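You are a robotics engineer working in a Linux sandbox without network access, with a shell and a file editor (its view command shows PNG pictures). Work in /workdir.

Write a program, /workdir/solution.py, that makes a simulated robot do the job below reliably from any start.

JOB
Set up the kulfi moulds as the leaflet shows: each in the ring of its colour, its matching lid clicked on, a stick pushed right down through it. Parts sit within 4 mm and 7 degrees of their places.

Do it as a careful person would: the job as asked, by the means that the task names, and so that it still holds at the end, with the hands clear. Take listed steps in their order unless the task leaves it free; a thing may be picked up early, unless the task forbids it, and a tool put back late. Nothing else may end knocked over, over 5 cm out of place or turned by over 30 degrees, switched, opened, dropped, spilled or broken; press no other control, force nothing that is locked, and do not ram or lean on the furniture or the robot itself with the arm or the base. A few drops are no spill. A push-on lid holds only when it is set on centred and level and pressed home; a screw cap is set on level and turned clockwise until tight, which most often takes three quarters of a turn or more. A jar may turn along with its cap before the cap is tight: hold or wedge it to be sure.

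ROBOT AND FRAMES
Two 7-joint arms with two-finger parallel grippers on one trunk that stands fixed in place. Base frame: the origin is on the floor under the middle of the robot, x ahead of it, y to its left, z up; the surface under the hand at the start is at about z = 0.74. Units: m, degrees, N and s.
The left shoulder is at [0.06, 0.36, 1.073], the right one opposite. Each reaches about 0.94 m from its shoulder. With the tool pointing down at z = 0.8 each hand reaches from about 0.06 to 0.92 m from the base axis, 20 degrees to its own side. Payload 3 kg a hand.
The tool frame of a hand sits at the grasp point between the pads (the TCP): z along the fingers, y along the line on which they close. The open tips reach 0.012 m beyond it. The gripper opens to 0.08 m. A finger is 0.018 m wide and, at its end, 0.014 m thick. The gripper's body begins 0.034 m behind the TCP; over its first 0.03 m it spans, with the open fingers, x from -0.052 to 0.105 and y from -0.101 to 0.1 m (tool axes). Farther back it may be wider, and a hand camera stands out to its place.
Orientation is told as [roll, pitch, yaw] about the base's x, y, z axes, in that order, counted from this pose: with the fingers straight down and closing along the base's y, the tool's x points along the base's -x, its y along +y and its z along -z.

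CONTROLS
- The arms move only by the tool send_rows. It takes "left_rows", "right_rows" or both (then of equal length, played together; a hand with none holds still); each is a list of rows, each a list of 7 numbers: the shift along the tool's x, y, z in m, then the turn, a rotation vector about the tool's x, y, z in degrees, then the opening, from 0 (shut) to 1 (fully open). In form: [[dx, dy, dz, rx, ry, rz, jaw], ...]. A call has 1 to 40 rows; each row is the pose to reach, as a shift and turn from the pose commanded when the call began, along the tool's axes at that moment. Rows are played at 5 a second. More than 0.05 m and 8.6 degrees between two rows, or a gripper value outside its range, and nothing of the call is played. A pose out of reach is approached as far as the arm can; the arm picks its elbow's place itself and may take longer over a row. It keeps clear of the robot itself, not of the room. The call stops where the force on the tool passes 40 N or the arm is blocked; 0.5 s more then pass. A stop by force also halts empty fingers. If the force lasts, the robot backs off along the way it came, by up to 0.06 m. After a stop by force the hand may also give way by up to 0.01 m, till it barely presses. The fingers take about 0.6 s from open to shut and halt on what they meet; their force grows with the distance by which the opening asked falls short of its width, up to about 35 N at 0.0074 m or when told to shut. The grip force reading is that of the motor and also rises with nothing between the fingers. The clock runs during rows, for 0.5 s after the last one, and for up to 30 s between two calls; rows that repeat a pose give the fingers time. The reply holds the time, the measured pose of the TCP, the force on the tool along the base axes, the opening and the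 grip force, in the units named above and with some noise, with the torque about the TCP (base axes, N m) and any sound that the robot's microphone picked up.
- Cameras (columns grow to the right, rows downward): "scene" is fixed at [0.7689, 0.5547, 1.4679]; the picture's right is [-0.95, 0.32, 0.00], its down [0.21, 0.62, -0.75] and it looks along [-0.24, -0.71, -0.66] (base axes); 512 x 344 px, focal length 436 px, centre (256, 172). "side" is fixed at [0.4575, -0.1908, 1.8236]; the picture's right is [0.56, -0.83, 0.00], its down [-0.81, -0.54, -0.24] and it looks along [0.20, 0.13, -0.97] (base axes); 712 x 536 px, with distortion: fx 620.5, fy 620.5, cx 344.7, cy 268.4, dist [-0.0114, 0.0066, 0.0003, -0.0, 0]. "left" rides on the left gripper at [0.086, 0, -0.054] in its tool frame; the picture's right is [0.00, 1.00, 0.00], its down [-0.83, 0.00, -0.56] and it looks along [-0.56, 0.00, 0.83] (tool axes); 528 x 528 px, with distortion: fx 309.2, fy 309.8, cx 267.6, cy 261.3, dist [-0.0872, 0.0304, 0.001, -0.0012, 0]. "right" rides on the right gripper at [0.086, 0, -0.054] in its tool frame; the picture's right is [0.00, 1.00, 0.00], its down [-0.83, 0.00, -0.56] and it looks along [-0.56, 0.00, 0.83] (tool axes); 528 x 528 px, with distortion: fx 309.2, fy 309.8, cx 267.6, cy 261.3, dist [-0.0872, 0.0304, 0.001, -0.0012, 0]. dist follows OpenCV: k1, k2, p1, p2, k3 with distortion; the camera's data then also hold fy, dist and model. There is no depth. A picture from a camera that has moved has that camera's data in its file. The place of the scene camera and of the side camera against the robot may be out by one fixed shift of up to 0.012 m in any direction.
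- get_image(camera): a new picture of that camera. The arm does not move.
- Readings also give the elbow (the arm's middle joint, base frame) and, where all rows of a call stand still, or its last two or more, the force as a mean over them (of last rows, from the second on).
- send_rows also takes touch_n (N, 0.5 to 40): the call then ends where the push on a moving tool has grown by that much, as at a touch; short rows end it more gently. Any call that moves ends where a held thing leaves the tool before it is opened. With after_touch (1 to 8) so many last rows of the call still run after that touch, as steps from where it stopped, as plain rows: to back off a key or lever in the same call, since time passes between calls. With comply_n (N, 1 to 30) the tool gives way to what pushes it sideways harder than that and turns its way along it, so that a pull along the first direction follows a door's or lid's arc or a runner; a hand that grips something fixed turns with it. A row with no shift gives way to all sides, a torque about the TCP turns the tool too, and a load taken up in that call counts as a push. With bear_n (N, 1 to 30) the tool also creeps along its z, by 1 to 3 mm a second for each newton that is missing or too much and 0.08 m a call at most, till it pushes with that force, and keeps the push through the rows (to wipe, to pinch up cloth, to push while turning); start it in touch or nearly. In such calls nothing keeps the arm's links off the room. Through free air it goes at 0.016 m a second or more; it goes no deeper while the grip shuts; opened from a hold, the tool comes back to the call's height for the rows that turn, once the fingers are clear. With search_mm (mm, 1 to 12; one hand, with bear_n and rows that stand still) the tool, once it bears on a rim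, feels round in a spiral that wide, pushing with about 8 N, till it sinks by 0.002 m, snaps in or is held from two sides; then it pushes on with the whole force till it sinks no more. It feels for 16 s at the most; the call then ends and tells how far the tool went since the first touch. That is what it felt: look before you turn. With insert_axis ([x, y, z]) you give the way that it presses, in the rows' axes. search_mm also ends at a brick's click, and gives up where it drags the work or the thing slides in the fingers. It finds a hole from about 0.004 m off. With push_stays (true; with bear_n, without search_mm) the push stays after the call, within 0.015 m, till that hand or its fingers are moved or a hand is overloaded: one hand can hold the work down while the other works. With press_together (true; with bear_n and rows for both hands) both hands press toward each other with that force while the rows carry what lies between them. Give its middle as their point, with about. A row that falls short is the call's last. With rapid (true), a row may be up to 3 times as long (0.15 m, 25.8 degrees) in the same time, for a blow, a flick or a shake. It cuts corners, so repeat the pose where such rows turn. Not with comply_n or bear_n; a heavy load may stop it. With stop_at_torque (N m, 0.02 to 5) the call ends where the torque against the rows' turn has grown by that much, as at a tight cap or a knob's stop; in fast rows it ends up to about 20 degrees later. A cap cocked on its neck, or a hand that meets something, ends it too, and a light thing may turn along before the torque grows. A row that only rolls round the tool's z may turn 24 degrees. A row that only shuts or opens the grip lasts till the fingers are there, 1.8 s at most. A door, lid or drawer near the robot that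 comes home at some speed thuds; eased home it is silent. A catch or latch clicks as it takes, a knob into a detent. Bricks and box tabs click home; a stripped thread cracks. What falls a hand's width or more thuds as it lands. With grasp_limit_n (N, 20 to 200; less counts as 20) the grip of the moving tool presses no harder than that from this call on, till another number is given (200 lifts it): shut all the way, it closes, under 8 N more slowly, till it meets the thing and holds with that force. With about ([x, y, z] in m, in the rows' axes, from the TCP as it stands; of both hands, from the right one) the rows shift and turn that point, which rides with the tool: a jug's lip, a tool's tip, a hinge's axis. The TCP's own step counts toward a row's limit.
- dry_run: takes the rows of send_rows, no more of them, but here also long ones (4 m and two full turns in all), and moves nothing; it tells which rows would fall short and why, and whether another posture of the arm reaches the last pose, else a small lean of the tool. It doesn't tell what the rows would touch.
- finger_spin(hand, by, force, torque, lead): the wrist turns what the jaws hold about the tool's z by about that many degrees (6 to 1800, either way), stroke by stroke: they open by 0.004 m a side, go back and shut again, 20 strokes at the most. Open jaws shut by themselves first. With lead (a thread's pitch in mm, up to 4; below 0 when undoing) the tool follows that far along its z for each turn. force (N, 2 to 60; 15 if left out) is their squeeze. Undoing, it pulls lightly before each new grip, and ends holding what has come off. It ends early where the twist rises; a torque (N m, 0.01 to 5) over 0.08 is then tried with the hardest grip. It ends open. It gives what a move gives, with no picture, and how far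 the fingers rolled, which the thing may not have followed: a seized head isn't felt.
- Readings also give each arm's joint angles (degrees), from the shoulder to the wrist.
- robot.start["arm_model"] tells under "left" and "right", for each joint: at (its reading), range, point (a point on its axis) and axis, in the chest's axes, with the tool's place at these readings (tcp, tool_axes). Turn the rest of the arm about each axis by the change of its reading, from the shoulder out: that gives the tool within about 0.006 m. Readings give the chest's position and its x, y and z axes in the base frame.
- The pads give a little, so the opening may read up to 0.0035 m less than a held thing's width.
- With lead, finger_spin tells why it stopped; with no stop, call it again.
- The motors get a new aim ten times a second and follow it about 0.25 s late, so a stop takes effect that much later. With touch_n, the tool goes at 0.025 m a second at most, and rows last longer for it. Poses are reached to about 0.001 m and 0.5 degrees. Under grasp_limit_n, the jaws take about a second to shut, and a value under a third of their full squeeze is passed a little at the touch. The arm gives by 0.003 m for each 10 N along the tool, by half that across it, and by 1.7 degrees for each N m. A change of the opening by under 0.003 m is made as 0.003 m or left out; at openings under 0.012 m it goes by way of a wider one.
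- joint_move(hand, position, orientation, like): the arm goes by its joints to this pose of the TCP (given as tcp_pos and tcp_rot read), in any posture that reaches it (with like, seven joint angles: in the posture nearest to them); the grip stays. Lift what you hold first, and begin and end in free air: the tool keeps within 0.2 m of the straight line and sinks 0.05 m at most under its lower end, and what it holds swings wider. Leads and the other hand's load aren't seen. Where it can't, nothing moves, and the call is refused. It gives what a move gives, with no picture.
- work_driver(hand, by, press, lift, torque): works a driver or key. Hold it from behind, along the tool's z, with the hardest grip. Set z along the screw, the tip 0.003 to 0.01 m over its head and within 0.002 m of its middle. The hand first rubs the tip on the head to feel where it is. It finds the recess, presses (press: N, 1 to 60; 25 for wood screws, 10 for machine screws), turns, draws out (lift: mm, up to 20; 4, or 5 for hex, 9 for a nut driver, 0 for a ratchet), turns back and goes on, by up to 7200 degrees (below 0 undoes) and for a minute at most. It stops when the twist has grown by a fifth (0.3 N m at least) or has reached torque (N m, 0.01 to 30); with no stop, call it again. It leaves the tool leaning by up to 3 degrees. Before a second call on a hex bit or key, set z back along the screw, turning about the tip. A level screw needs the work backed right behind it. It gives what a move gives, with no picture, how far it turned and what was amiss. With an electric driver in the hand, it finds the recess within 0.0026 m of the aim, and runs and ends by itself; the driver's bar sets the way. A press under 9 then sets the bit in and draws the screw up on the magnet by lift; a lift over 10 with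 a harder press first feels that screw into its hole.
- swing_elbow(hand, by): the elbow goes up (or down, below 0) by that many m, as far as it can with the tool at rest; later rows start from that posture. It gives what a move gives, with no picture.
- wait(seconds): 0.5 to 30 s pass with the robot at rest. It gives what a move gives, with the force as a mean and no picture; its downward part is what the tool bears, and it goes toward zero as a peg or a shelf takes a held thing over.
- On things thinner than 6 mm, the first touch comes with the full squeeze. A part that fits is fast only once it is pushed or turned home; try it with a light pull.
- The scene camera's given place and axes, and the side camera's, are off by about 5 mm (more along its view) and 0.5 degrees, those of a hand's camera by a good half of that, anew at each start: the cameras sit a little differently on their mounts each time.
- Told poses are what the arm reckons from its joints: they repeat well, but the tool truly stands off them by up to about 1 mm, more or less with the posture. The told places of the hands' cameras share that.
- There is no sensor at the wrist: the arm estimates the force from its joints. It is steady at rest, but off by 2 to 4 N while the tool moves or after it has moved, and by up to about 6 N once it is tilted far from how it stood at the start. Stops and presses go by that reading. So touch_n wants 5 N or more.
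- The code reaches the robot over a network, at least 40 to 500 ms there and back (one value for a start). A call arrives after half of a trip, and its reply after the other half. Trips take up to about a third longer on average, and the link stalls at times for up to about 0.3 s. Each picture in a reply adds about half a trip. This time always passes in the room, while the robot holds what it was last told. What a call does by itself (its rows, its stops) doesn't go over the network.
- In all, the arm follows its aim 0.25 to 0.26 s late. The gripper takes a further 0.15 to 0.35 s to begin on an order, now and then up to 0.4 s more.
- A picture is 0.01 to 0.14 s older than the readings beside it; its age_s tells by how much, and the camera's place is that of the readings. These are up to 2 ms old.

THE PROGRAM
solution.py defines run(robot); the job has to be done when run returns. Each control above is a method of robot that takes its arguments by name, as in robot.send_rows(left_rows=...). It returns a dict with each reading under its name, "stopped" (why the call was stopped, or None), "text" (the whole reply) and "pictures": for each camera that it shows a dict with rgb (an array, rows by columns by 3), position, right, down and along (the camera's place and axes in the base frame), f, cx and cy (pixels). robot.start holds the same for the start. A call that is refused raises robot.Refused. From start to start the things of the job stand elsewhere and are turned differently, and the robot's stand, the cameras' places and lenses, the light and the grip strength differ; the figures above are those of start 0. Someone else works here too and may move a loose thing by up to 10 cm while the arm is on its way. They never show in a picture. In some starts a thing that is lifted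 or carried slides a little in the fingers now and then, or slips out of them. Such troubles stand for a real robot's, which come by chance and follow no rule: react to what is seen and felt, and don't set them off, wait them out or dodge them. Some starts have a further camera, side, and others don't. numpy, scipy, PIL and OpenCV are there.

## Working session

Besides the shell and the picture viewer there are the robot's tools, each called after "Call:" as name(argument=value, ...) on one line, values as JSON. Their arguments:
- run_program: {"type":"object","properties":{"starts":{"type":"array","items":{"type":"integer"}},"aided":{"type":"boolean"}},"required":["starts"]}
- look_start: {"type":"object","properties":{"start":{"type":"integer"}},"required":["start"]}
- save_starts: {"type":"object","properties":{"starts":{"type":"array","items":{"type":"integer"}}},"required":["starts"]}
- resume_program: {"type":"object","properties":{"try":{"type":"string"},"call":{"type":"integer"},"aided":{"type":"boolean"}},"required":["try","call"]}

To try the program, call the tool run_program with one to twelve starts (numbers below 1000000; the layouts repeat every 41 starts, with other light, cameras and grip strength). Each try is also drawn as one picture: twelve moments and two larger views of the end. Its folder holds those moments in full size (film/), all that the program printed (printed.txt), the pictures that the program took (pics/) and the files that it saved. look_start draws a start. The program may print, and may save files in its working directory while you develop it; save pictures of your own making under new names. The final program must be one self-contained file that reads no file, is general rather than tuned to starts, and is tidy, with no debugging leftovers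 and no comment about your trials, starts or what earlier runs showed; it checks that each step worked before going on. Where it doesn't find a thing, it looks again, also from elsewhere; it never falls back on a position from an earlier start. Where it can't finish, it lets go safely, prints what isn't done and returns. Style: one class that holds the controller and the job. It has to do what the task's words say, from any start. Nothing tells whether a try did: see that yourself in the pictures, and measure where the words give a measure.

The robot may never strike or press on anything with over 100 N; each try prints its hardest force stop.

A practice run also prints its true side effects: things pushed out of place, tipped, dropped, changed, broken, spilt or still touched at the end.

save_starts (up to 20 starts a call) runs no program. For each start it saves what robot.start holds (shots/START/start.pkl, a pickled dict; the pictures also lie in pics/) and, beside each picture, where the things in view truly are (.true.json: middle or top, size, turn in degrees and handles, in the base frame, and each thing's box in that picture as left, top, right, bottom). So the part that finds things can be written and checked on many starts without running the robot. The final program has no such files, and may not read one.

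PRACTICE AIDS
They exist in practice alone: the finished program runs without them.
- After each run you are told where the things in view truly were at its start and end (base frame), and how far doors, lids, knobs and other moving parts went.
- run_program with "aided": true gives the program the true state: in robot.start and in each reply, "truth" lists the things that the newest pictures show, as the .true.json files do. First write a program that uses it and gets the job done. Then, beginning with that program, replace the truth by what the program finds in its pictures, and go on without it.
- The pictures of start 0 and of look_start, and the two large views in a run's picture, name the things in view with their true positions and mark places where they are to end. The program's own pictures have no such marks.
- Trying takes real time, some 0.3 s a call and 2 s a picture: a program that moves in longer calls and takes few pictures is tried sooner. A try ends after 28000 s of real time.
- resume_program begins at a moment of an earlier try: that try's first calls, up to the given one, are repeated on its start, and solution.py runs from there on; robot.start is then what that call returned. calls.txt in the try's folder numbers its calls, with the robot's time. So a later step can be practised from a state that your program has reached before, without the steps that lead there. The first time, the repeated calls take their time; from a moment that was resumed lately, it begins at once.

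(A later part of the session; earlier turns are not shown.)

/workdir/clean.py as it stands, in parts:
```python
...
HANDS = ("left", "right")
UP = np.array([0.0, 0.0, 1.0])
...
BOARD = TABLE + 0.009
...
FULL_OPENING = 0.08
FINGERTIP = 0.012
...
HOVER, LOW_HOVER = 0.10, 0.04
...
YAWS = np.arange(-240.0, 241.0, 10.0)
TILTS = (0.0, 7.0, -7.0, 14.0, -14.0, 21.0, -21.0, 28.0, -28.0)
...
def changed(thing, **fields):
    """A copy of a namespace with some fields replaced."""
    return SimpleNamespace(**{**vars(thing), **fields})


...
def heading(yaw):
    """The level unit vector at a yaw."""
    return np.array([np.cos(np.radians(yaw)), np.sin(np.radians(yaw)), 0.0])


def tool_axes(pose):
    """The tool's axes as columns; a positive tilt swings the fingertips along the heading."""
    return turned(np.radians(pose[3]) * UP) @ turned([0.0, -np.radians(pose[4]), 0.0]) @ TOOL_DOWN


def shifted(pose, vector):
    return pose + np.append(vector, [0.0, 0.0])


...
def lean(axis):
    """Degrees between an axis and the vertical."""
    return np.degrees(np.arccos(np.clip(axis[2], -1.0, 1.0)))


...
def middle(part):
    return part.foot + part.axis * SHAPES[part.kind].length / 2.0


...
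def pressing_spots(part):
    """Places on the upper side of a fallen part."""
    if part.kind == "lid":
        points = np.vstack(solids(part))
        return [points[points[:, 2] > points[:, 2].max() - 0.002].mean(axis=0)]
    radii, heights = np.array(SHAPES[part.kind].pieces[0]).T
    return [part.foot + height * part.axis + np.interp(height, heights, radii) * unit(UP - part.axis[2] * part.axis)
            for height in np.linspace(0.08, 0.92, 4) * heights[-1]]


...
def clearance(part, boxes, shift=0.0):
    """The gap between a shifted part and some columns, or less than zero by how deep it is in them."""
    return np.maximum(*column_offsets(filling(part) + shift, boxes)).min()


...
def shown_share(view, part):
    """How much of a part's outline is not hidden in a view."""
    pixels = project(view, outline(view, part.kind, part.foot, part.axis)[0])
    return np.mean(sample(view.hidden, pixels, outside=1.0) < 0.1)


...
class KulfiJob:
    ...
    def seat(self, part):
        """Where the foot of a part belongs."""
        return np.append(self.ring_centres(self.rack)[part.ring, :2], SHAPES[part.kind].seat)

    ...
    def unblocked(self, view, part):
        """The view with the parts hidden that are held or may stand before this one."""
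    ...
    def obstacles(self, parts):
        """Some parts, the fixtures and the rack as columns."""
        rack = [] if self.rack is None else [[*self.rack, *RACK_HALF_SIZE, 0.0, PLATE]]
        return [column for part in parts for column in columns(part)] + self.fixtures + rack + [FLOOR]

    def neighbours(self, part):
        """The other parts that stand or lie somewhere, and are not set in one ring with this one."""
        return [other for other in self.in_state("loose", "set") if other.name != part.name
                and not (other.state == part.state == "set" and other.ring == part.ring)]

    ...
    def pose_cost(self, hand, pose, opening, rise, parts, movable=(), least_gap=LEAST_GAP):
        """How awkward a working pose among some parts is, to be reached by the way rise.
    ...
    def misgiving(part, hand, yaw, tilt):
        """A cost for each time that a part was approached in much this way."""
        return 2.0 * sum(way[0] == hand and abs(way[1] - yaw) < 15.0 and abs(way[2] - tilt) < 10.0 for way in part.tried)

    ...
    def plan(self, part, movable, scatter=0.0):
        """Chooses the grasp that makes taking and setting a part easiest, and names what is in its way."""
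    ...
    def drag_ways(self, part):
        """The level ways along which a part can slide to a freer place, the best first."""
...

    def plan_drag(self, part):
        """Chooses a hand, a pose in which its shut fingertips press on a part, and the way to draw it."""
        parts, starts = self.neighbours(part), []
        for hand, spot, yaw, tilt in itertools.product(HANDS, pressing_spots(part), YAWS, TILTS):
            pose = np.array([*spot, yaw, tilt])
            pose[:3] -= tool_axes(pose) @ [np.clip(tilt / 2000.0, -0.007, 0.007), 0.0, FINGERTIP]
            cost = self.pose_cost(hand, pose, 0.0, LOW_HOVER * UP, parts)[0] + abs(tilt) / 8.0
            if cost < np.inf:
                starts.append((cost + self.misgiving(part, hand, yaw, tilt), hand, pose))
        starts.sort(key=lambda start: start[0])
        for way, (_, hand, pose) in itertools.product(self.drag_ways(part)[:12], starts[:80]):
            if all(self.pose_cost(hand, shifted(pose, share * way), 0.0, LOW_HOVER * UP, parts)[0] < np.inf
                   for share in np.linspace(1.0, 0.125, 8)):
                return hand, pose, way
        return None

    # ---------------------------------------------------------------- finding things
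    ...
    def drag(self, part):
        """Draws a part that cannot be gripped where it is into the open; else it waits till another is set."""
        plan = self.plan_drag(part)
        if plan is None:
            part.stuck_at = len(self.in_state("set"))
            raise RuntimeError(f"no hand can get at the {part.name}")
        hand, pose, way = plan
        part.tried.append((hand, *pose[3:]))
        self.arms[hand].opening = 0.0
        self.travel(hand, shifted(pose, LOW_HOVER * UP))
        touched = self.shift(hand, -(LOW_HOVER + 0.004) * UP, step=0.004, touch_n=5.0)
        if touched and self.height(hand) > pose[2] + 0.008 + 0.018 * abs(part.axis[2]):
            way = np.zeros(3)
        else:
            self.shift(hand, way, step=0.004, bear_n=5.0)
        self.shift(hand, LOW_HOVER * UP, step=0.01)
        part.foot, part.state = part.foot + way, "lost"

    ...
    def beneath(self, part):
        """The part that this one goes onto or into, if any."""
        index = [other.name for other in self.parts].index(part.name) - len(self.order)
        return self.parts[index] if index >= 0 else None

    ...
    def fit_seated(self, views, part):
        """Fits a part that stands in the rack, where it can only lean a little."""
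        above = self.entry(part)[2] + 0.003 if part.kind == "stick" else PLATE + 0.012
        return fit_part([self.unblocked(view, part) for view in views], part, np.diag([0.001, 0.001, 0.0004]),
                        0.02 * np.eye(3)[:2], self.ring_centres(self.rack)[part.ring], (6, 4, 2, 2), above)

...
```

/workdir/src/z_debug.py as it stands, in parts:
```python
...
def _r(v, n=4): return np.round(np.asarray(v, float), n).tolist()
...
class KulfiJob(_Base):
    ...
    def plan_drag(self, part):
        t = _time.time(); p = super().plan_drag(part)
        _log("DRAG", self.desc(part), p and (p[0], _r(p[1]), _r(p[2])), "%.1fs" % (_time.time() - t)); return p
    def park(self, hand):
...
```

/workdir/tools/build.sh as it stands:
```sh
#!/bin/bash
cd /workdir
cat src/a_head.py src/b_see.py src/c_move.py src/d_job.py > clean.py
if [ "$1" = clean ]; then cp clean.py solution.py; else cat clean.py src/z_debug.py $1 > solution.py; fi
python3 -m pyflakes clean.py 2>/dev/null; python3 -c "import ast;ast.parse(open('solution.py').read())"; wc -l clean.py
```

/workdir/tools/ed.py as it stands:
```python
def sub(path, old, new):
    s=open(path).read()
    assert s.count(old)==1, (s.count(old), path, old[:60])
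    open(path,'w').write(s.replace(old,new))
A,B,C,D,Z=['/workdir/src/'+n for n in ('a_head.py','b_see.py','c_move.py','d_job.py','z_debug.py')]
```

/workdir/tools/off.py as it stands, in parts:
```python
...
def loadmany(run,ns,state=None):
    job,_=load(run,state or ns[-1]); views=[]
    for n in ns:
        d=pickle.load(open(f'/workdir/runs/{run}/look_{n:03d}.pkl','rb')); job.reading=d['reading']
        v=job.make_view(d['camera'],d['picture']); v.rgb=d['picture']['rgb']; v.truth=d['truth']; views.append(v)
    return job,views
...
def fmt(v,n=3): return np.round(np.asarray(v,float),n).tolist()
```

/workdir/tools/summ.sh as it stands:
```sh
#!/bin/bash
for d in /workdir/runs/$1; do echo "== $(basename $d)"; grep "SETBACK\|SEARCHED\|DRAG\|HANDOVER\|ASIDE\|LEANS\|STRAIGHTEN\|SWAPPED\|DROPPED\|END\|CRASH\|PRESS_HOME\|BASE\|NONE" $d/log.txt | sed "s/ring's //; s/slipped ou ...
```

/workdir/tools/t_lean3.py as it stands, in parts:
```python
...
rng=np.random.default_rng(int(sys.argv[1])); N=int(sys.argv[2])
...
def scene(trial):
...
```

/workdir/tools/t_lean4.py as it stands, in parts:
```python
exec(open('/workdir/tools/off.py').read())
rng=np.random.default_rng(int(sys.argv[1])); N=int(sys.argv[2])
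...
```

```bash
cd /workdir; for s in 22 24; do echo == $s; n=$(grep -n "found no way" runs/015_start$s/log.txt | head -1 | cut -d: -f1); sed -n "$((n-22)),$((n+3))p" runs/015_start$s/log.txt | sed "s/ring's //" | cut -c1-190; done
```

```text
== 22
1077.1  send l 5 [0.7056, 0.1583, 0.764] [-100.8, 20.7] F [1.5, -0.4, 3.3] w 0.0034 34.4 q [-18.0, 56.0, 36.0, 95.0, -14.0, 37.0, -85.0]    
1079.5  send l 7 [0.7046, 0.1586, 0.8024] [-101.2, 20.7] F [-1.0, 1.3, -0.9] w 0.0034 33.9 q [-19.0, 52.0, 38.0, 97.0, -13.0, 40.0, -85.0] foot [0.7062, 0.1665, 0.7949]   
HANDOVER
1082.0  send l 6 [0.7038, 0.1583, 0.925] [-101.2, 20.7] F [-0.7, 1.5, -1.5] w 0.0034 34.1 q [-24.0, 40.0, 44.0, 98.0, -8.0, 50.0, -84.0] foot [0.7054, 0.1662, 0.9175]   
1084.9  send l 10 [0.4709, -0.0002, 0.9506] [-89.9, 56.5] F [-0.4, -0.6, -1.3] w 0.0034 33.9 q [-49.0, 52.0, 84.0, 145.0, 23.0, 2.0, -95.0] foot [0.4709, 0.0019, 0.9398]   
1088.9  send r 15 [0.5174, -0.1954, 1.069] [106.8, 22.1] F [-1.1, -0.4, 0.0] w 0.0794 0.0 q [35.0, -10.0, -22.0, 131.0, 21.0, 62.0, -104.0]    
1091.7  send r 5 [0.5489, -0.1285, 1.0755] [134.8, 27.9] F [-1.8, 1.1, 0.2] w 0.0794 0.1 q [37.0, 6.0, -21.0, 110.0, 27.0, 79.0, -128.0]    
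1091.7  look 131 right
OFFERED 1 support 0.48 blue stick held [0.4705, -0.0441, 0.971] lean 53 az -90 err [-0.5, 16.9, 23.0] true tilt 99
1095.9  send r 9 [0.4698, -0.1613, 1.0593] [89.8, 56.3] F [-0.8, 1.2, 0.1] w 0.0217 0.1 q [33.0, -17.0, -23.0, 147.0, 63.0, 57.0, -120.0]    
1095.9  look 132 right
OFFERED 2 support 0.37 blue stick held [0.4755, -0.0545, 0.9772] lean 52 az -90 err [4.5, 6.5, 29.2] true tilt 99
SIGHT False support 0.31 blue stick held [0.4755, -0.0545, 0.9772] lean 52 az -90 err [4.5, 6.5, 29.2] true tilt 99
  CHANGED held [0.4707, 0.0057, 0.9333] -> blue stick held [0.4755, -0.0545, 0.9772] lean 52 az -90 err [4.5, 6.5, 29.2] true tilt 99
1095.9 SETBACK the blue stick has shifted in the fingers
HANDOVER
1100.6  send r 13 [0.4096, -0.4121, 1.0499] [11.8, 7.5] F [0.2, 3.1, 0.5] w 0.0217 0.2 q [-20.0, -39.0, 10.0, 159.0, 12.0, 53.0, -30.0]    
1102.2  send r 3 [0.4002, -0.4506, 1.0501] [0.3, -0.2] F [0.2, -0.1, 0.1] w 0.0217 0.1 q [-28.0, -35.0, 12.0, 154.0, 8.0, 60.0, -22.0]    
1102.2 PARKED right [33.0, -17.0, -23.0, 147.0, 63.0, 57.0, -120.0] -> [-28.0, -35.0, 12.0, 154.0, 8.0, 60.0, -22.0] [0.4002, -0.4506, 1.0501, 0.299, -0.2]  
1106.5  send l 13 [0.4096, 0.39, 1.0356] [-11.9, 7.4] F [-0.7, 1.0, -0.4] w 0.0034 33.6 q [-154.0, 44.0, 147.0, 160.0, -25.0, 54.0, 2.0] foot [0.405, 0.3957, 1.0239]   
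1108.1  send l 3 [0.3999, 0.4492, 1.0504] [0.1, 0.0] F [0.0, 0.5, -2.0] w 0.0034 33.9 q [-149.0, 46.0, 138.0, 153.0, -31.0, 68.0, 12.0] foot [0.3928, 0.4539, 1.0395]   
1108.1 PARKED left [-49.0, 52.0, 84.0, 145.0, 23.0, 2.0, -95.0] -> [-149.0, 46.0, 138.0, 153.0, -31.0, 68.0, 12.0] [0.3999, 0.4492, 1.0504, 0.1, 0.0]  
1108.1 SETBACK it found no way there; nothing moved
HANDOVER
1111.1  send l 2 [0.4, 0.4512, 1.0492] [0.0, 0.0] F [-0.6, 0.4, -1.4] w 0.0034 34.1 q [-148.0, 46.0, 137.0, 153.0, -32.0, 68.0, 12.0] foot [0.3929, 0.4559, 1.0383]   
1111.1 PARKED left [-149.0, 46.0, 138.0, 153.0, -31.0, 68.0, 12.0] -> [-148.0, 46.0, 137.0, 153.0, -32.0, 68.0, 12.0] [0.4, 0.4512, 1.0492, 0.0, 0.0]  
== 24
1083.4  send l 15 [0.5159, 0.1597, 1.0544] [-106.7, 22.1] F [-1.5, 4.3, 0.0] w 0.08 0.1 q [2.0, -7.0, 15.0, 130.0, 28.0, 60.0, -105.0]    
1085.2  send l 5 [0.5473, 0.0825, 1.0552] [-135.1, 27.8] F [-0.4, 0.4, 0.0] w 0.08 0.1 q [5.0, 10.0, 18.0, 110.0, 24.0, 74.0, -122.0]    
1085.2  look 168 left
OFFERED 1 support 0.85 pink stick held [0.4704, -0.0001, 0.9547] lean 17 az 89 err [0.4, 0.9, 0.7] true tilt 16
1087.8  send l 8 [0.4718, 0.0432, 1.0994] [-89.6, 42.8] F [-0.9, 1.1, -1.3] w 0.022 0.0 q [8.0, -14.0, 20.0, 136.0, 59.0, 51.0, -98.0]    
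1087.8  look 169 left
OFFERED 2 support 0.88 pink stick held [0.4697, -0.0012, 0.9533] lean 16 az 93 err [-0.3, -0.2, -0.7] true tilt 16
SIGHT True support 0.86 pink stick held [0.4697, -0.0012, 0.9533] lean 16 az 93 err [-0.3, -0.2, -0.7] true tilt 16
1090.1  send l 6 [0.4681, 0.0234, 1.0398] [-90.3, 42.9] F [1.1, 0.3, -0.1] w 0.022 0.0 q [10.0, -8.0, 22.0, 138.0, 64.0, 43.0, -105.0]    
1090.1  look 170 left
OFFERED 2 support 0.84 pink stick held [0.47, -0.0009, 0.9539] lean 16 az 93 err [0.0, 0.1, -0.1] true tilt 16
SIGHT True support 0.72 pink stick held [0.47, -0.0009, 0.9539] lean 16 az 93 err [0.0, 0.1, -0.1] true tilt 16
1092.7  send l 12 [0.4691, 0.0182, 1.0216] [-90.3, 42.9] F [1.2, 3.1, -0.7] w 0.022 0.1 q [11.0, -5.0, 23.0, 138.0, 66.0, 40.0, -107.0]  7.0 STOP stopped in row 7 (left hand): the force on t
1094.8  send l 7 [0.4683, 0.0289, 1.0601] [-90.3, 42.9] F [1.0, 1.7, -0.1] w 0.022 0.1 q [10.0, -10.0, 22.0, 138.0, 62.0, 45.0, -103.0]    
1094.8 SETBACK the hand met something on its way to the pink stick
HANDOVER
1098.5  send l 13 [0.4041, 0.4201, 1.0514] [-6.3, 3.0] F [0.3, 1.6, -0.8] w 0.022 0.0 q [-36.0, -40.0, 25.0, 156.0, 20.0, 60.0, -32.0]    
1099.6  send l 2 [0.3999, 0.45, 1.0503] [-0.1, -0.2] F [-0.5, 2.3, 0.0] w 0.022 0.1 q [-40.0, -37.0, 24.0, 154.0, 16.0, 62.0, -28.0]    
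1099.6 PARKED left [10.0, -10.0, 22.0, 138.0, 62.0, 45.0, -103.0] -> [-40.0, -37.0, 24.0, 154.0, 16.0, 62.0, -28.0] [0.3999, 0.45, 1.0503, -0.101, -0.2]  
1103.2  send r 14 [0.4047, -0.4202, 1.0433] [5.9, 3.1] F [0.0, 0.4, -1.9] w 0.004 32.8 q [-141.0, 51.0, 134.0, 155.0, -38.0, 67.0, 15.0] foot [0.3559, -0.4265, 1.0116]   
1104.3  send r 2 [0.3999, -0.4502, 1.0499] [0.1, -0.1] F [0.5, -0.5, -1.1] w 0.004 32.6 q [-141.0, 52.0, 131.0, 152.0, -38.0, 72.0, 17.0] foot [0.349, -0.4512, 1.0209]   
1104.3 PARKED right [-46.0, 38.0, 81.0, 144.0, 6.0, 8.0, -71.0] -> [-141.0, 52.0, 131.0, 152.0, -38.0, 72.0, 17.0] [0.3999, -0.4502, 1.0499, 0.0993, -0.1]  
1104.3 SETBACK it found no way there; nothing moved
HANDOVER
1105.9  send r 2 [0.3996, -0.4496, 1.0499] [0.1, -0.1] F [0.1, -0.8, -1.2] w 0.004 33.1 q [-141.0, 52.0, 132.0, 152.0, -38.0, 72.0, 17.0] foot [0.3487, -0.4509, 1.021]   
1105.9 PARKED right [-141.0, 52.0, 131.0, 152.0, -38.0, 72.0, 17.0] -> [-141.0, 52.0, 132.0, 152.0, -38.0, 72.0, 17.0] [0.3996, -0.4496, 1.0499, 0.1002, -0.1]  
```

```bash
cd /workdir; n=$(grep -n "was not seen in its place" runs/015_start38/log.txt | head -1 | cut -d: -f1); sed -n "$((n-20)),$((n+1))p" runs/015_start38/log.txt | sed "s/ring's //" | cut -c1-200; grep -n "SITS\|LEANS\|SEARCHED" runs/015_start38/log.txt | grep green | cut -c1-170
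```

```text
 249.4  send r 5 [0.6714, -0.1322, 0.8803] [79.9, 0.3] F [1.8, 0.7, -2.3] w 0.0139 44.9 q [14.0, 32.0, 7.0, 104.0, -5.0, 45.0, -57.0] foot [0.6713, -0.1324, 0.8548]   
 251.7  send r 8 [0.6503, -0.0289, 0.9202] [30.0, 0.5] F [0.8, -0.4, -1.2] w 0.0139 44.8 q [29.0, 31.0, 0.0, 97.0, -0.0, 51.0, -0.0] foot [0.6502, -0.029, 0.8947]   
 251.7  look 43 right
GRIP green lid support 0.85 dfoot [0.9, 0.2, -0.5] dpitch -0.5 lean 0.0 err [0.9, 0.7, 0.7] true tilt 0
ENTRY green lid True [0.6502, -0.0275, 0.8297] moved [0.6, 2.0, -0.1] support 0.82 err [0.1, -0.0, 0.2] true tilt 0
 253.7  send r 5 [0.6512, -0.0271, 0.8612] [30.1, -0.1] F [1.8, -0.8, -1.1] w 0.0139 45.0 q [29.0, 37.0, 1.0, 97.0, -0.0, 46.0, -0.0] foot [0.65, -0.0275, 0.8362]   
 253.7  look 44 right
GRIP green lid support 0.76 dfoot [0.6, 0.0, -0.4] dpitch 0.0 lean 0.0 err [0.2, 0.4, 1.1] true tilt 0
 255.3  send r 3 [0.6516, -0.0267, 0.8611] [29.9, -0.1] F [1.4, 0.3, -0.7] w 0.0139 44.5 q [31.0, 37.0, -1.0, 96.0, 1.0, 46.0, -1.0] foot [0.6499, -0.0275, 0.8365]   
 257.1  send r 7 [0.6522, -0.0263, 0.8483] [29.9, -0.1] F [0.9, 0.3, -1.2] w 0.0139 45.2 q [30.0, 39.0, -1.0, 96.0, 1.0, 45.0, -1.0] foot [0.6505, -0.0271, 0.8237] 6.0 STOP stopped in row 6 (right han
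 258.7  send r 5 [0.6527, -0.026, 0.8482] [29.9, -0.1] F [-0.4, -0.4, 4.1] w 0.0139 44.9 q [30.0, 39.0, -1.0, 96.0, 1.0, 45.0, -1.0] foot [0.651, -0.0268, 0.8236]   
 260.4  send r 5 [0.6532, -0.0264, 0.8482] [29.9, 0.0] F [-1.9, -0.6, 9.7] w 0.0139 44.6 q [30.0, 39.0, -1.0, 96.0, 1.0, 45.0, -1.0] foot [0.6515, -0.0272, 0.8236]   
 262.1  send r 5 [0.6533, -0.0265, 0.847] [30.0, 0.1] F [-2.4, -1.7, 14.2] w 0.0139 44.9 q [30.0, 39.0, -1.0, 96.0, 1.0, 45.0, -1.0] foot [0.6517, -0.0273, 0.8224]   HEARD snap
 263.5  send r 4 [0.6532, -0.0264, 0.847] [29.9, 0.1] F [1.0, -0.6, 3.3] w 0.0139 44.7 q [30.0, 39.0, -1.0, 96.0, 1.0, 45.0, -1.0] foot [0.6516, -0.0272, 0.8224]   
 264.8  send r 3 [0.6528, -0.0263, 0.8471] [29.9, 0.1] F [1.9, -0.6, 2.2] w 0.0139 44.7 q [31.0, 39.0, -1.0, 96.0, 1.0, 45.0, -1.0] foot [0.6512, -0.0271, 0.8225]   
BORE green lid True home 0.8454
 266.5  send r 3 [0.6526, -0.0261, 0.8459] [30.0, -0.0] F [1.0, -0.3, 0.1] w 0.0299 0.0 q [30.0, 39.0, -1.0, 96.0, 1.0, 45.0, -1.0]    
 268.5  send r 7 [0.6523, -0.0266, 0.9166] [30.0, -0.0] F [0.6, 0.0, -2.6] w 0.0299 0.1 q [30.0, 32.0, -1.0, 96.0, 0.0, 52.0, -1.0]    
 268.5  look 45 right
SITS green lid False support 0.89 [3.1, 3.0, 1.7] lean 0.0 err [1.1, 0.9, 1.1] true tilt 0
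 268.5 SETBACK the green lid was not seen in its place
 271.9  send r 12 [0.6456, -0.011, 0.9392] [109.1, -0.1] F [1.4, 1.0, -2.1] w 0.0799 0.1 q [20.0, 32.0, 13.0, 94.0, -9.0, 55.0, -73.0]    
71:SITS green ring's mould True support 0.99 [-1.1, 0.5, -0.2] lean 1.0 err [0.2, -1.0, 0.3] true tilt 0
228:SITS green ring's lid False support 0.89 [3.1, 3.0, 1.7] lean 0.0 err [1.1, 0.9, 1.1] true tilt 0
304:SEARCHED green ring's lid lost [0.6511, -0.0271, 0.8351] lean 0 az 173 err [1.1, 0.9, 1.1] true tilt 0 155s
386:SEARCHED green ring's lid lost [0.6511, -0.0271, 0.8351] lean 0 az 173 err [1.1, 0.9, 1.1] true tilt 0 158s
468:SEARCHED green ring's lid lost [0.6511, -0.0271, 0.8351] lean 0 az 173 err [1.1, 0.9, 1.1] true tilt 0 162s
868:SITS green ring's mould False support 0.09 [0.0, 0.0, 0.0] lean 0.0 err [-1.0, -1.4, 0.5] true tilt 0
948:SEARCHED green ring's mould lost [0.649, -0.0294, 0.7925] lean 0 az 0 err [-1.0, -1.4, 0.5] true tilt 0 140s
1030:SEARCHED green ring's mould lost [0.649, -0.0294, 0.7925] lean 0 az 0 err [-1.0, -1.4, 0.5] true tilt 0 145s
1053:SEARCHED green ring's lid loose [0.653, -0.0281, 0.8211] lean 150 az 9 err [3.0, -0.1, -12.9] true tilt 0 49s
1092:SEARCHED green ring's mould lost [0.649, -0.0294, 0.7925] lean 0 az 0 err [-1.0, -1.4, 0.5] true tilt 0 50s
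```

```bash
cd /workdir; for s in 34 36; do echo == $s; grep "DRAG\|SWAPPED\|DROPPED.*stick\|SEARCHED.*stick\|SETBACK\|BASE" runs/015_start$s/log.txt | sed "s/ring's //" | cut -c1-175 | tail -22; done; grep -h PARKED runs/015_*/log.txt | awk -F'->' '{split($2,a,","); v=a[3]+0; if (v>25||v<-25) print}' | cut -c1-120 | uniq | head -5; grep -h "PARKED" runs/01[45]_*/log.txt | grep -v "start2[24]" | awk '{split($0,a,","); v=a[3]+0; if (v>60&&v<120) print}' | cut -c1-130 | head -8
```

```text
== 34
PLAN yellow mould right BASE depth 0.037 aside 0.0 yaw 184 tilt 0 pitch 85   0.2s
 335.6 SETBACK the purple mould slipped out of the fingers
 720.9 SETBACK the blue lid slipped out of the fingers
 777.8 DROPPED green stick [0.724, -0.1841, 0.9986, 26.0, 0.1]
 779.9 SETBACK the green stick slipped out of the fingers
SEARCHED green stick loose [0.7541, -0.1277, 0.7481] lean 96 az 96 err [0.1, -0.7, -2.9] true tilt 90 22s
SWAPPED green stick
 890.4 DROPPED red stick [0.8168, -0.0889, 0.9674, 49.7758, 14.0]
 892.4 SETBACK the red stick slipped out of the fingers
SEARCHED red stick loose [0.8162, -0.0901, 0.8115] lean 0 az -13 err [0.2, -0.1, 0.5] true tilt 0 9s
 994.5 DROPPED pink stick [0.7115, -0.0668, 0.9975, 22.7, 21.1]
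 996.5 SETBACK the pink stick slipped out of the fingers
SEARCHED pink stick loose [0.7545, -0.0678, 0.7881] lean 55 az -162 err [-0.5, 0.2, 1.1] true tilt 55 10s
PLAN pink stick right BASE depth 0.07 aside 0.0 yaw 188 tilt 7 pitch 61   2.7s
DRAG blue stick loose [0.7541, -0.1277, 0.7481] lean 96 az 96 err [-0.9, -0.7, -2.9] true tilt 90 None 1.4s
1086.5 SETBACK no hand can get at the blue stick
SEARCHED blue stick loose [0.7549, -0.1275, 0.7534] lean 90 az 95 err [-0.1, -0.5, 2.4] true tilt 90 19s
DRAG blue stick loose [0.7549, -0.1275, 0.7534] lean 90 az 95 err [-0.1, -0.5, 2.4] true tilt 90 None 1.5s
1152.7 SETBACK no hand can get at the blue stick
SEARCHED blue stick lost [0.6852, -0.4458, 0.8722] lean 66 az -125 err [-15.8, -268.8, 52.2] true tilt 0 185s
1376.1 SETBACK the blue stick was not found
SEARCHED blue stick lost [0.682, -0.4558, 0.8746] lean 67 az -123 err [-19.0, -278.8, 54.6] true tilt 0 125s
== 36
  97.8 SETBACK the yellow mould slipped out of the fingers
 408.0 SETBACK the pink lid slipped out of the fingers
 576.0 DROPPED red stick [0.7232, 0.0415, 1.0014, 50.0, 21.0]
 578.0 SETBACK the red stick slipped out of the fingers
SEARCHED red stick loose [0.7533, 0.0228, 0.7875] lean 53 az 168 err [-0.7, 0.8, 0.5] true tilt 54 11s
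SWAPPED red stick
 654.9 DROPPED purple stick [0.7695, 0.0181, 1.0262, -47.7506, 14.3002]
 656.9 SETBACK the purple stick slipped out of the fingers
SEARCHED purple stick loose [0.8004, 0.0003, 0.76] lean 92 az -91 err [-1.6, -0.7, 4.0] true tilt 94 12s
SWAPPED purple stick
DRAG pink stick loose [0.8004, 0.0003, 0.76] lean 92 az -91 err [-1.6, 0.3, 4.0] true tilt 95 None 1.0s
 711.4 SETBACK no hand can get at the pink stick
PLAN blue stick left BASE depth 0.07 aside -0.011 yaw -172 tilt 7 pitch 59   3.5s
DRAG pink stick loose [0.8004, 0.0003, 0.76] lean 92 az -91 err [31.4, -7.7, 9.0] true tilt 90 None 1.0s
 814.8 SETBACK no hand can get at the pink stick
SEARCHED pink stick loose [0.7693, 0.0089, 0.7525] lean 89 az -85 err [0.3, 0.9, 1.5] true tilt 90 10s
DRAG pink stick loose [0.7693, 0.0089, 0.7525] lean 89 az -85 err [0.3, 0.9, 1.5] true tilt 90 None 1.4s
 862.4 SETBACK no hand can get at the pink stick
SEARCHED pink stick loose [0.7693, 0.0089, 0.752] lean 90 az -85 err [0.3, 0.9, 1.0] true tilt 90 10s
DRAG pink stick loose [0.7693, 0.0089, 0.752] lean 90 az -85 err [0.3, 0.9, 1.0] true tilt 90 None 1.7s
 910.5 SETBACK no hand can get at the pink stick
1108.1 PARKED left [-49.0, 52.0, 84.0, 145.0, 23.0, 2.0, -95.0] -> [-149.0, 46.0, 138.0, 153.0, -31.0, 68.0, 12.0] [0.39
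1111.1 PARKED left [-149.0, 46.0, 138.0, 153.0, -31.0, 68.0, 12.0] -> [-148.0, 46.0, 137.0, 153.0, -32.0, 68.0, 12.0] [0
1112.9 PARKED left [-148.0, 46.0, 137.0, 153.0, -32.0, 68.0, 12.0] -> [-147.0, 48.0, 136.0, 153.0, -33.0, 69.0, 13.0] [0
1114.7 PARKED left [-147.0, 48.0, 136.0, 153.0, -33.0, 69.0, 13.0] -> [-145.0, 49.0, 134.0, 152.0, -35.0, 70.0, 14.0] [0
1116.5 PARKED left [-145.0, 49.0, 134.0, 152.0, -35.0, 70.0, 14.0] -> [-143.0, 50.0, 134.0, 152.0, -36.0, 71.0, 16.0] [0
 916.4 PARKED left [-71.0, 36.0, 100.0, 148.0, 26.0, 18.0, -89.0] -> [-6.0, -35.0, -8.0, 155.0, -6.0, 60.0, -10.0] [0.4, 0.45, 1.0
 126.3 PARKED left [-41.0, -16.0, 67.0, 140.0, 76.0, 54.0, -116.0] -> [-19.0, -34.0, 4.0, 155.0, 2.0, 59.0, -17.0] [0.4006, 0.4501
 226.1 PARKED left [-69.0, 48.0, 94.0, 150.0, 12.0, 13.0, -84.0] -> [-19.0, -34.0, 4.0, 154.0, 3.0, 60.0, -17.0] [0.4002, 0.4498, 
 409.9 PARKED left [-76.0, 24.0, 107.0, 145.0, 38.0, 25.0, -94.0] -> [-19.0, -34.0, 4.0, 154.0, 3.0, 60.0, -17.0] [0.3997, 0.4498,
 849.3 PARKED right [-37.0, 32.0, 62.0, 137.0, 97.0, 52.0, -160.0] -> [-19.0, -34.0, 4.0, 155.0, 3.0, 60.0, -17.0] [0.3999, -0.45,
1223.3 PARKED right [-82.0, 17.0, 113.0, 144.0, 52.0, 29.0, -104.0] -> [-19.0, -34.0, 4.0, 154.0, 3.0, 60.0, -17.0] [0.4003, -0.44
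1493.2 PARKED right [-31.0, 44.0, 64.0, 104.0, -44.0, 62.0, -72.0] -> [-19.0, -34.0, 4.0, 154.0, 3.0, 60.0, -17.0] [0.4002, -0.450
 112.8 PARKED left [-53.0, 6.0, 67.0, 130.0, -8.0, 48.0, -14.0] -> [-1.0, -35.0, -13.0, 155.0, -9.0, 60.0, -8.0] [0.4003, 0.45, 1.
```

```bash
cd /workdir; python3 - <<'E'
exec(open('tools/ed.py').read())
s=open(C).read()
i=s.index('    def plan_drag(self, part):')
s=s[:i]+'''    def plan_drag(self, part):
        """Chooses a hand, its opening, a pose in which a fingertip presses on a part, and the way to draw it."""
        parts, starts = self.neighbours(part), []
        for hand, spot, side, yaw, tilt in itertools.product(HANDS, pressing_spots(part), (0, 1, -1), YAWS, TILTS):
            pose, opening = np.array([*spot, yaw, tilt]), abs(side) * FULL_OPENING
            pose[:3] -= tool_axes(pose) @ [np.clip(tilt / 2000.0, -0.007, 0.007), side * (opening / 2.0 + 0.007), FINGERTIP]
            cost = self.pose_cost(hand, pose, opening, LOW_HOVER * UP, parts)[0] + abs(tilt) / 8.0 + 2.0 * abs(side)
            if cost < np.inf:
                starts.append((cost + self.misgiving(part, hand, yaw, tilt), hand, opening, pose))
        starts.sort(key=lambda start: start[0])
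        for way, (_, hand, opening, pose) in itertools.product(self.drag_ways(part)[:12], starts[:80]):
            if all(self.pose_cost(hand, shifted(pose, share * way), opening, LOW_HOVER * UP, parts)[0] < np.inf
                   for share in np.linspace(1.0, 0.125, 8)):
                return hand, opening, pose, way
        return None
'''
open(C,'w').write(s)
sub(D,'''        hand, pose, way = plan
''','''        hand, opening, pose, way = plan
''')
sub(D,'''        part.tried.append((hand, *pose[3:]))
        self.arms[hand].opening = 0.0
''','''        part.tried.append((hand, *pose[3:]))
        self.arms[hand].opening = opening
''')
sub(Z,"p and (p[0], _r(p[1]), _r(p[2]))","p and (p[0], p[1], _r(p[2]), _r(p[3]))")
sub(A,"np.linspace(0.08, 0.92, 4) * heights[-1]","np.linspace(0.05, 0.95, 4) * heights[-1]")
E
tools/build.sh
cat > tools/t_flat.py <<'E'
__name__='x'
exec(open('/workdir/tools/t_lean3.py').read())
for trial in range(N):
    job,part,txt=scene(trial)
    fx,fy=heading(job.rack[2]),heading(job.rack[2]+90); c=np.array([*job.rack[:2],0.0])
    while True:
        d=rng.uniform(0.075,0.133); y=rng.uniform(-0.09,0.09); az=rng.normal(0,9)
        ax=heading(job.rack[2]+90+az); part.axis=ax; part.foot=c+fx*d+fy*y+(BOARD+0.0025)*UP-0.0625*ax
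        if clearance(part,job.obstacles([]))>-0.0005: break
    out=[]; t=time.time()
    for i in range(4):
        g=job.plan(part,[])
        if g: out.append('grasp'); break
        dd=job.plan_drag(part)
        if dd is None: out.append('STUCK'); break
        part.foot=part.foot+dd[3]; out.append('drag %s o%.2f y%.0f t%.0f %s'%(dd[0][0],dd[1],dd[2][3],dd[2][4],fmt(dd[3][:2],2)))
    print(txt[:26],'d %.3f y %.2f az %.0f'%(d,y,az),out,'%.0fs'%(time.time()-t),flush=True)
E
(timeout 560 python3 tools/t_flat.py 1 14 > /tmp/a.txt &  timeout 560 python3 tools/t_flat.py 2 14 > /tmp/b.txt; wait); cat /tmp/a.txt /tmp/b.txt | cut -c1-200
```

```text
1833 clean.py
start10 rack [0.67, -0.06] d 0.123 y -0.02 az 3 ['drag r o0.08 y180 t7 [-0.01, -0.15]', 'grasp'] 9s
start11 rack [0.62, -0.01] d 0.101 y -0.07 az -3 ['drag r o0.00 y140 t14 [-0.01, -0.15]', 'grasp'] 14s
start12 rack [0.67, -0.06] d 0.131 y 0.04 az -2 ['STUCK'] 7s
start13 rack [0.67, -0.01] d 0.106 y -0.01 az 2 ['drag r o0.08 y10 t-7 [-0.0, -0.03]', 'drag r o0.08 y0 t-7 [0.0, -0.06]', 'grasp'] 20s
start14 rack [0.62, 0.04]  d 0.090 y 0.06 az -1 ['drag l o0.00 y-150 t21 [0.0, 0.15]', 'grasp'] 15s
start18 rack [0.62, -0.01] d 0.123 y 0.03 az 3 ['drag l o0.00 y-180 t7 [-0.03, 0.15]', 'grasp'] 13s
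start19 rack [0.62, -0.06] d 0.080 y 0.06 az 8 ['STUCK'] 15s
start20 rack [0.61, 0.04]  d 0.114 y 0.08 az -13 ['drag l o0.00 y-180 t7 [0.01, 0.15]', 'grasp'] 13s
start21 rack [0.62, -0.16] d 0.097 y -0.03 az 4 ['drag r o0.08 y0 t-14 [0.01, -0.03]', 'drag r o0.00 y10 t-21 [-0.01, -0.15]', 'grasp'] 24s
start10 rack [0.67, -0.06] d 0.112 y -0.02 az -13 ['drag r o0.08 y0 t-7 [-0.02, -0.1]', 'grasp'] 9s
start11 rack [0.62, -0.01] d 0.107 y -0.05 az -14 ['drag r o0.08 y10 t-14 [-0.01, -0.15]', 'grasp'] 13s
start12 rack [0.67, -0.06] d 0.101 y -0.02 az -9 ['drag r o0.08 y0 t-14 [-0.0, -0.1]', 'grasp'] 10s
start13 rack [0.67, -0.01] d 0.120 y 0.05 az -2 ['drag l o0.08 y-180 t7 [-0.02, 0.15]', 'grasp'] 8s
start14 rack [0.62, 0.04]  d 0.098 y -0.04 az -10 ['drag r o0.08 y0 t-7 [-0.0, -0.15]', 'grasp'] 15s
start10 rack [0.67, -0.06] d 0.105 y 0.07 az 4 ['grasp'] 4s
start11 rack [0.62, -0.01] d 0.124 y 0.03 az 3 ['drag l o0.00 y-180 t7 [-0.02, 0.06]', 'grasp'] 14s
start12 rack [0.67, -0.06] d 0.100 y 0.07 az 16 ['drag l o0.00 y-120 t21 [-0.02, 0.15]', 'grasp'] 10s
start13 rack [0.67, -0.01] d 0.101 y -0.00 az 11 ['drag r o0.08 y190 t7 [0.01, -0.15]', 'grasp'] 10s
start14 rack [0.62, 0.04]  d 0.121 y -0.09 az -7 ['grasp'] 2s
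start18 rack [0.62, -0.01] d 0.101 y -0.04 az -14 ['drag r o0.08 y180 t14 [-0.02, -0.15]', 'grasp'] 15s
start19 rack [0.62, -0.06] d 0.078 y -0.05 az 3 ['STUCK'] 14s
start20 rack [0.61, 0.04]  d 0.122 y 0.06 az -6 ['drag l o0.00 y-180 t7 [-0.01, 0.15]', 'grasp'] 13s
start21 rack [0.62, -0.16] d 0.100 y -0.04 az 2 ['drag r o0.08 y0 t-14 [0.01, -0.03]', 'drag r o0.00 y0 t-7 [-0.02, -0.15]', 'grasp'] 23s
start10 rack [0.67, -0.06] d 0.104 y 0.07 az -18 ['drag l o0.08 y-160 t7 [0.03, 0.15]', 'grasp'] 11s
start11 rack [0.62, -0.01] d 0.089 y -0.08 az 8 ['grasp'] 2s
start12 rack [0.67, -0.06] d 0.102 y -0.03 az 5 ['drag r o0.08 y0 t-7 [0.0, -0.06]', 'grasp'] 12s
start13 rack [0.67, -0.01] d 0.111 y -0.04 az -16 ['drag r o0.08 y-10 t-14 [-0.02, -0.15]', 'grasp'] 9s
start14 rack [0.62, 0.04]  d 0.130 y -0.06 az 3 ['STUCK'] 12s
```

```bash
cd /workdir; n=$(grep -n "row 1 steps" runs/015_start33/log.txt | head -1 | cut -d: -f1); sed -n "$((n-5)),$((n+3))p" runs/015_start33/log.txt | sed "s/ring's //" | cut -c1-200; echo; n=$(grep -n "could not be made out in the fingers" runs/015_start37/log.txt | head -1 | cut -d: -f1); sed -n "$((n-26)),$((n+1))p" runs/015_start37/log.txt | grep -v " send " | sed "s/ring's //" | cut -c1-170; echo; grep "met something" -B3 runs/015_start35/log.txt | grep "STOP\|SIGHT" | cut -c1-140; grep "BASE" runs/015_start35/log.txt | cut -c1-120; grep -c LEANS runs/015_*/log.txt | grep -v ":0"
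```

```text
 789.4  send r 3 [0.4705, 0.0003, 0.9496] [89.9, 77.9] F [-4.8, -4.8, 0.9] w 0.0222 0.1 q [-43.0, 81.0, 70.0, 114.0, -158.0, -22.0, 62.0]    
 792.2  send r 10 [0.4694, -0.0782, 0.9668] [89.9, 77.8] F [-6.1, -4.8, 0.7] w 0.0222 0.0 q [-52.0, 73.0, 66.0, 120.0, -148.0, -30.0, 52.0]    
 795.4  send r 12 [0.4269, -0.3106, 1.0185] [33.9, 28.9] F [-0.1, -0.1, -1.6] w 0.0222 0.1 q [-162.0, 14.0, 156.0, 142.0, -154.0, -31.0, 120.0]    
 795.4  send r 5 [0.4269, -0.3106, 1.0185] [33.9, 28.9] F [-0.1, -0.1, -1.6] w 0.0222 0.1 q [-162.0, 14.0, 156.0, 142.0, -154.0, -31.0, 120.0]    
 801.5 PARKED right [-52.0, 73.0, 66.0, 120.0, -148.0, -30.0, 52.0] -> [-19.0, -34.0, 4.0, 155.0, 3.0, 59.0, -17.0] [0.3998, -0.4498, 1.0504, 0.1, 0.2]  
 801.5 SETBACK row 1 steps farther than a row can; nothing moved
 802.8  send r 2 [0.4005, -0.4503, 1.0495] [0.1, -0.4] F [0.7, 1.0, 0.1] w 0.0222 0.1 q [-19.0, -34.0, 4.0, 154.0, 3.0, 60.0, -17.0]    
 802.8 PARKED right [-19.0, -34.0, 4.0, 155.0, 3.0, 59.0, -17.0] -> [-19.0, -34.0, 4.0, 154.0, 3.0, 60.0, -17.0] [0.4005, -0.4503, 1.0495, 0.0993, -0.4]  
 804.0  send l 2 [0.4719, 0.0946, 0.9888] [-89.9, 77.9] F [0.4, -5.3, -1.7] w 0.0047 36.9 q [62.0, 4.0, -50.0, 145.0, 95.0, 76.0, -147.0] foot [0.4722, -0.0112, 0.956]   

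HANDOVER
 338.2  look 59 right
OFFERED 1 support 0.55 blue mould held [0.4654, -0.024, 0.9659] lean 40 az -95 err [-2.6, 0.0, -0.1] true tilt 41
 340.5  look 60 right
OFFERED 2 support 0.57 blue mould held [0.468, -0.0244, 0.9665] lean 41 az -98 err [-0.0, -0.4, 0.5] true tilt 41
SIGHT True support 0.53 blue mould held [0.468, -0.0244, 0.9665] lean 41 az -98 err [-0.0, -0.4, 0.5] true tilt 41
 342.3  look 61 right
OFFERED 2 support 0.57 blue mould held [0.468, -0.023, 0.9658] lean 42 az -99 err [0.0, 1.0, -0.2] true tilt 41
SIGHT True support 0.54 blue mould held [0.468, -0.023, 0.9658] lean 42 az -99 err [0.0, 1.0, -0.2] true tilt 41
 361.4 PARKED left [-70.0, 38.0, 99.0, 147.0, 4.0, 19.0, -70.0] -> [-19.0, -34.0, 4.0, 155.0, 3.0, 60.0, -17.0] [0.3998, 0.45, 1.0497, 0.0998, -0.1]  
 365.1  look 62 right
GRIP blue mould support 0.30 dfoot [0.0, 0.0, 0.0] dpitch 0.0 lean 0.3 err [-0.1, 1.7, -1.8] true tilt 5
 365.1 SETBACK the blue mould could not be made out in the fingers

SIGHT True support 0.82 yellow ring's stick held [0.4706, -0.0007, 0.9535] lean 16 az 89 err [0.6, 0.3, 0.5] true tilt 16
 697.7  send l 12 [0.471, 0.0192, 1.0224] [-90.4, 43.5] F [1.5, 1.4, 1.3] w 0.0222 0.0 q [42.0, -5.0, -8.0, 138.0, 65.0, 39.0, -107.0]  7.0 
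SIGHT True support 0.73 yellow ring's stick held [0.4708, -0.0005, 0.9537] lean 16 az 89 err [0.8, 0.5, 0.7] true tilt 16
 730.7  send l 12 [0.4712, 0.0186, 1.0219] [-89.8, 43.5] F [0.6, 1.1, 0.0] w 0.022 0.6 q [27.0, -4.0, 6.0, 138.0, 66.0, 39.0, -107.0]  7.0 S
SIGHT True support 0.85 yellow ring's stick held [0.4714, -0.0002, 0.9535] lean 16 az 89 err [0.4, -0.2, 0.5] true tilt 16
 752.6  send l 12 [0.4715, 0.0193, 1.0225] [-90.2, 43.7] F [1.1, 1.7, 1.5] w 0.0222 0.2 q [18.0, -5.0, 15.0, 138.0, 67.0, 40.0, -108.0]  7.0
PLAN yellow ring's stick right BASE depth 0.07 aside 0.0 yaw 175 tilt 7 pitch 59   7.3s
PLAN yellow ring's stick right BASE depth 0.07 aside 0.0 yaw -60 tilt 0 pitch 89   0.6s
runs/015_start37/log.txt:1
```

```bash
cd /workdir; n=$(grep -n "LEANS" runs/015_start37/log.txt | head -1 | cut -d: -f1); sed -n "$((n-1)),$((n+32))p" runs/015_start37/log.txt | sed "s/ring's //g" | grep -v look | sed 's/ q \[[^]]*\]//' | cut -c1-230
```

```text
RACK left [-0.91, 1.27, -0.29] [-0.34, 0.26, -0.06] rack [0.6166, -0.0587, 0.2674]
LEANS support 0.59 ["yellow mould set [0.6496, -0.0579, 0.7943] lean 15 az 91 err [0.6, 3.1, -0.7] true tilt 17", "yellow lid set [0.6493, -0.0476, 0.8339] lean 15 az 91 err [0.3, 1.4, -0.1] true tilt 17"]
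STRAIGHTEN yellow stick
PLAN yellow stick right top depth 0.027 aside 0.0 yaw 40 tilt 0 pitch 9   0.3s
 944.6  send l 17 [0.4219, 0.3958, 1.0389] [-14.2, 0.2] F [0.8, -2.5, -1.8] w 0.0802 0.1    
 945.9  send l 3 [0.3998, 0.4497, 1.0504] [-0.1, 0.0] F [-3.0, -1.2, 1.0] w 0.0802 0.1    
 945.9 PARKED left [33.0, 34.0, 7.0, 91.0, -4.0, 56.0, -96.0] -> [-1.0, -35.0, -13.0, 154.0, -9.0, 60.0, -7.0] [0.3998, 0.4497, 1.0504, -0.1, 0.0]  
 949.9  send r 17 [0.649, -0.028, 0.9131] [40.1, -0.0] F [-1.4, -1.5, 0.1] w 0.022 0.1    
 950.9  send r 2 [0.6487, -0.0286, 0.9067] [40.0, 0.1] F [-1.6, -1.0, 1.3] w 0.022 0.0    
 953.8  send r 12 [0.649, -0.0392, 0.8687] [40.0, 0.1] F [-1.0, -1.3, 1.6] w 0.022 0.1  7.0  
 955.8  send r 5 [0.652, -0.043, 0.8702] [40.0, 0.1] F [2.6, -6.7, 3.4] w 0.0049 35.8    
 957.8  send r 7 [0.648, -0.0554, 0.8709] [40.0, 9.1] F [-0.3, -1.4, 3.5] w 0.0049 36.3 foot [0.6471, -0.0536, 0.7583]   
 959.4  send r 3 [0.6467, -0.0549, 0.869] [39.9, 9.2] F [-0.9, -1.4, 0.1] w 0.0198 0.0    
 961.4  send r 7 [0.6471, -0.0548, 0.9395] [39.9, 9.2] F [-2.1, -1.5, -0.3] w 0.0198 0.0    
 964.2  send r 11 [0.6308, -0.0678, 0.9387] [-31.6, -0.1] F [-1.5, -0.8, 0.1] w 0.0802 0.1    
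 967.3  send r 12 [0.6182, -0.0564, 0.9787] [48.7, 0.1] F [-1.5, -0.5, -1.1] w 0.0802 0.1    
 970.4  send r 12 [0.6058, -0.0456, 0.9391] [128.1, -0.2] F [-0.5, -1.2, 1.0] w 0.0802 0.0    
RACK right [-0.31, 0.72, 2.44] [-0.22, 0.08, -0.14] rack [0.6167, -0.0601, 0.1735]
SITS green stick True support 0.86 [-0.0, 0.3, 0.0] lean 0.3 err [0.2, 0.1, 0.5] true tilt 0
SITS yellow stick True support 0.64 [-0.0, 0.3, 0.0] lean 1.1 err [1.8, -1.9, -0.5] true tilt 4
SITS red stick True support 0.85 [0.0, 0.2, -0.2] lean 0.6 err [-0.2, -0.2, 0.3] true tilt 0
SITS purple stick True support 0.98 [-0.5, -0.3, -0.1] lean 0.4 err [1.1, -0.8, 0.4] true tilt 0
SITS pink stick True support 1.00 [0.1, 0.1, -0.2] lean 0.2 err [-0.0, -0.3, 0.3] true tilt 0
SITS blue stick True support 0.90 [-0.4, 0.5, -0.2] lean 0.1 err [1.1, -0.6, 0.3] true tilt 0
 976.6  send r 19 [0.4003, -0.4505, 1.0509] [-0.1, -0.1] F [-2.2, -0.6, -0.1] w 0.0802 0.0    
 978.0 PARKED right [-14.0, 33.0, 50.0, 107.0, -31.0, 54.0, -79.0] -> [-29.0, -35.0, 13.0, 155.0, 9.0, 60.0, -22.0] [0.3999, -0.4495, 1.0498, 0.0, 0.0]  
 978.0 END [] 1868s real
```

```bash
cd /workdir; cat > tools/t_own.py <<'E'
exec(open('/workdir/tools/off.py').read())
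import re
res={}
for run in sys.argv[1:]:
    log=open(f'/workdir/runs/{run}/log.txt').read().split('\n')
    looks=[(i,int(l.split()[2]),l.split()[3]) for i,l in enumerate(log) if re.match(r'\s*[\d.]+  look',l)]
    ends=[i for i,l in enumerate(log) if l.startswith('SEARCHED') or l.startswith('RACK')]
    for e in ends[2:]:
        ns=[n for i,n,h in looks if i<e][-3:]
        job,views=loadmany(run,ns)
        truth=views[-1].truth+views[0].truth
        for part in job.parts:
            b=job.beneath(part)
            if b and b.state!='set': continue
            if part.state in('held',) or any(o.state=='set' and job.beneath(o) is part for o in job.parts): continue
            if part.state!='set' and not any(p.state=='set' for p in job.parts): pass
            guess=changed(part,foot=job.seat(part),axis=UP)
            if np.mean([shown_share(job.unblocked(v,guess),guess) for v in views])<0.3: continue
            f=job.fit_seated(views,guess); off=middle(f)-middle(guess)
            ok=np.linalg.norm(off[:2])<0.006 and abs(off[2])<0.003 and lean(f.axis)<7
            res.setdefault((part.kind,part.state=='set'),[]).append(f.support*ok)
for k,v in sorted(res.items()): print(k,len(v),np.round(np.percentile(v,[0,5,50,95,100]),2))
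E
timeout 560 python3 tools/t_own.py 015_start17 015_start29 015_start33 015_start35 015_start37 015_start39 015_start23 014_start26 014_start27 014_start28
```

```text
('lid', False) 30 [0.03 0.06 0.2  0.37 0.43]
('lid', True) 77 [0.53 0.6  0.75 0.89 0.93]
('mould', False) 50 [0.   0.04 0.11 0.28 0.81]
('mould', True) 22 [0.7  0.72 0.84 0.96 0.98]
('stick', False) 73 [0.   0.   0.11 0.31 0.38]
('stick', True) 136 [0.   0.67 0.92 1.   1.  ]
```

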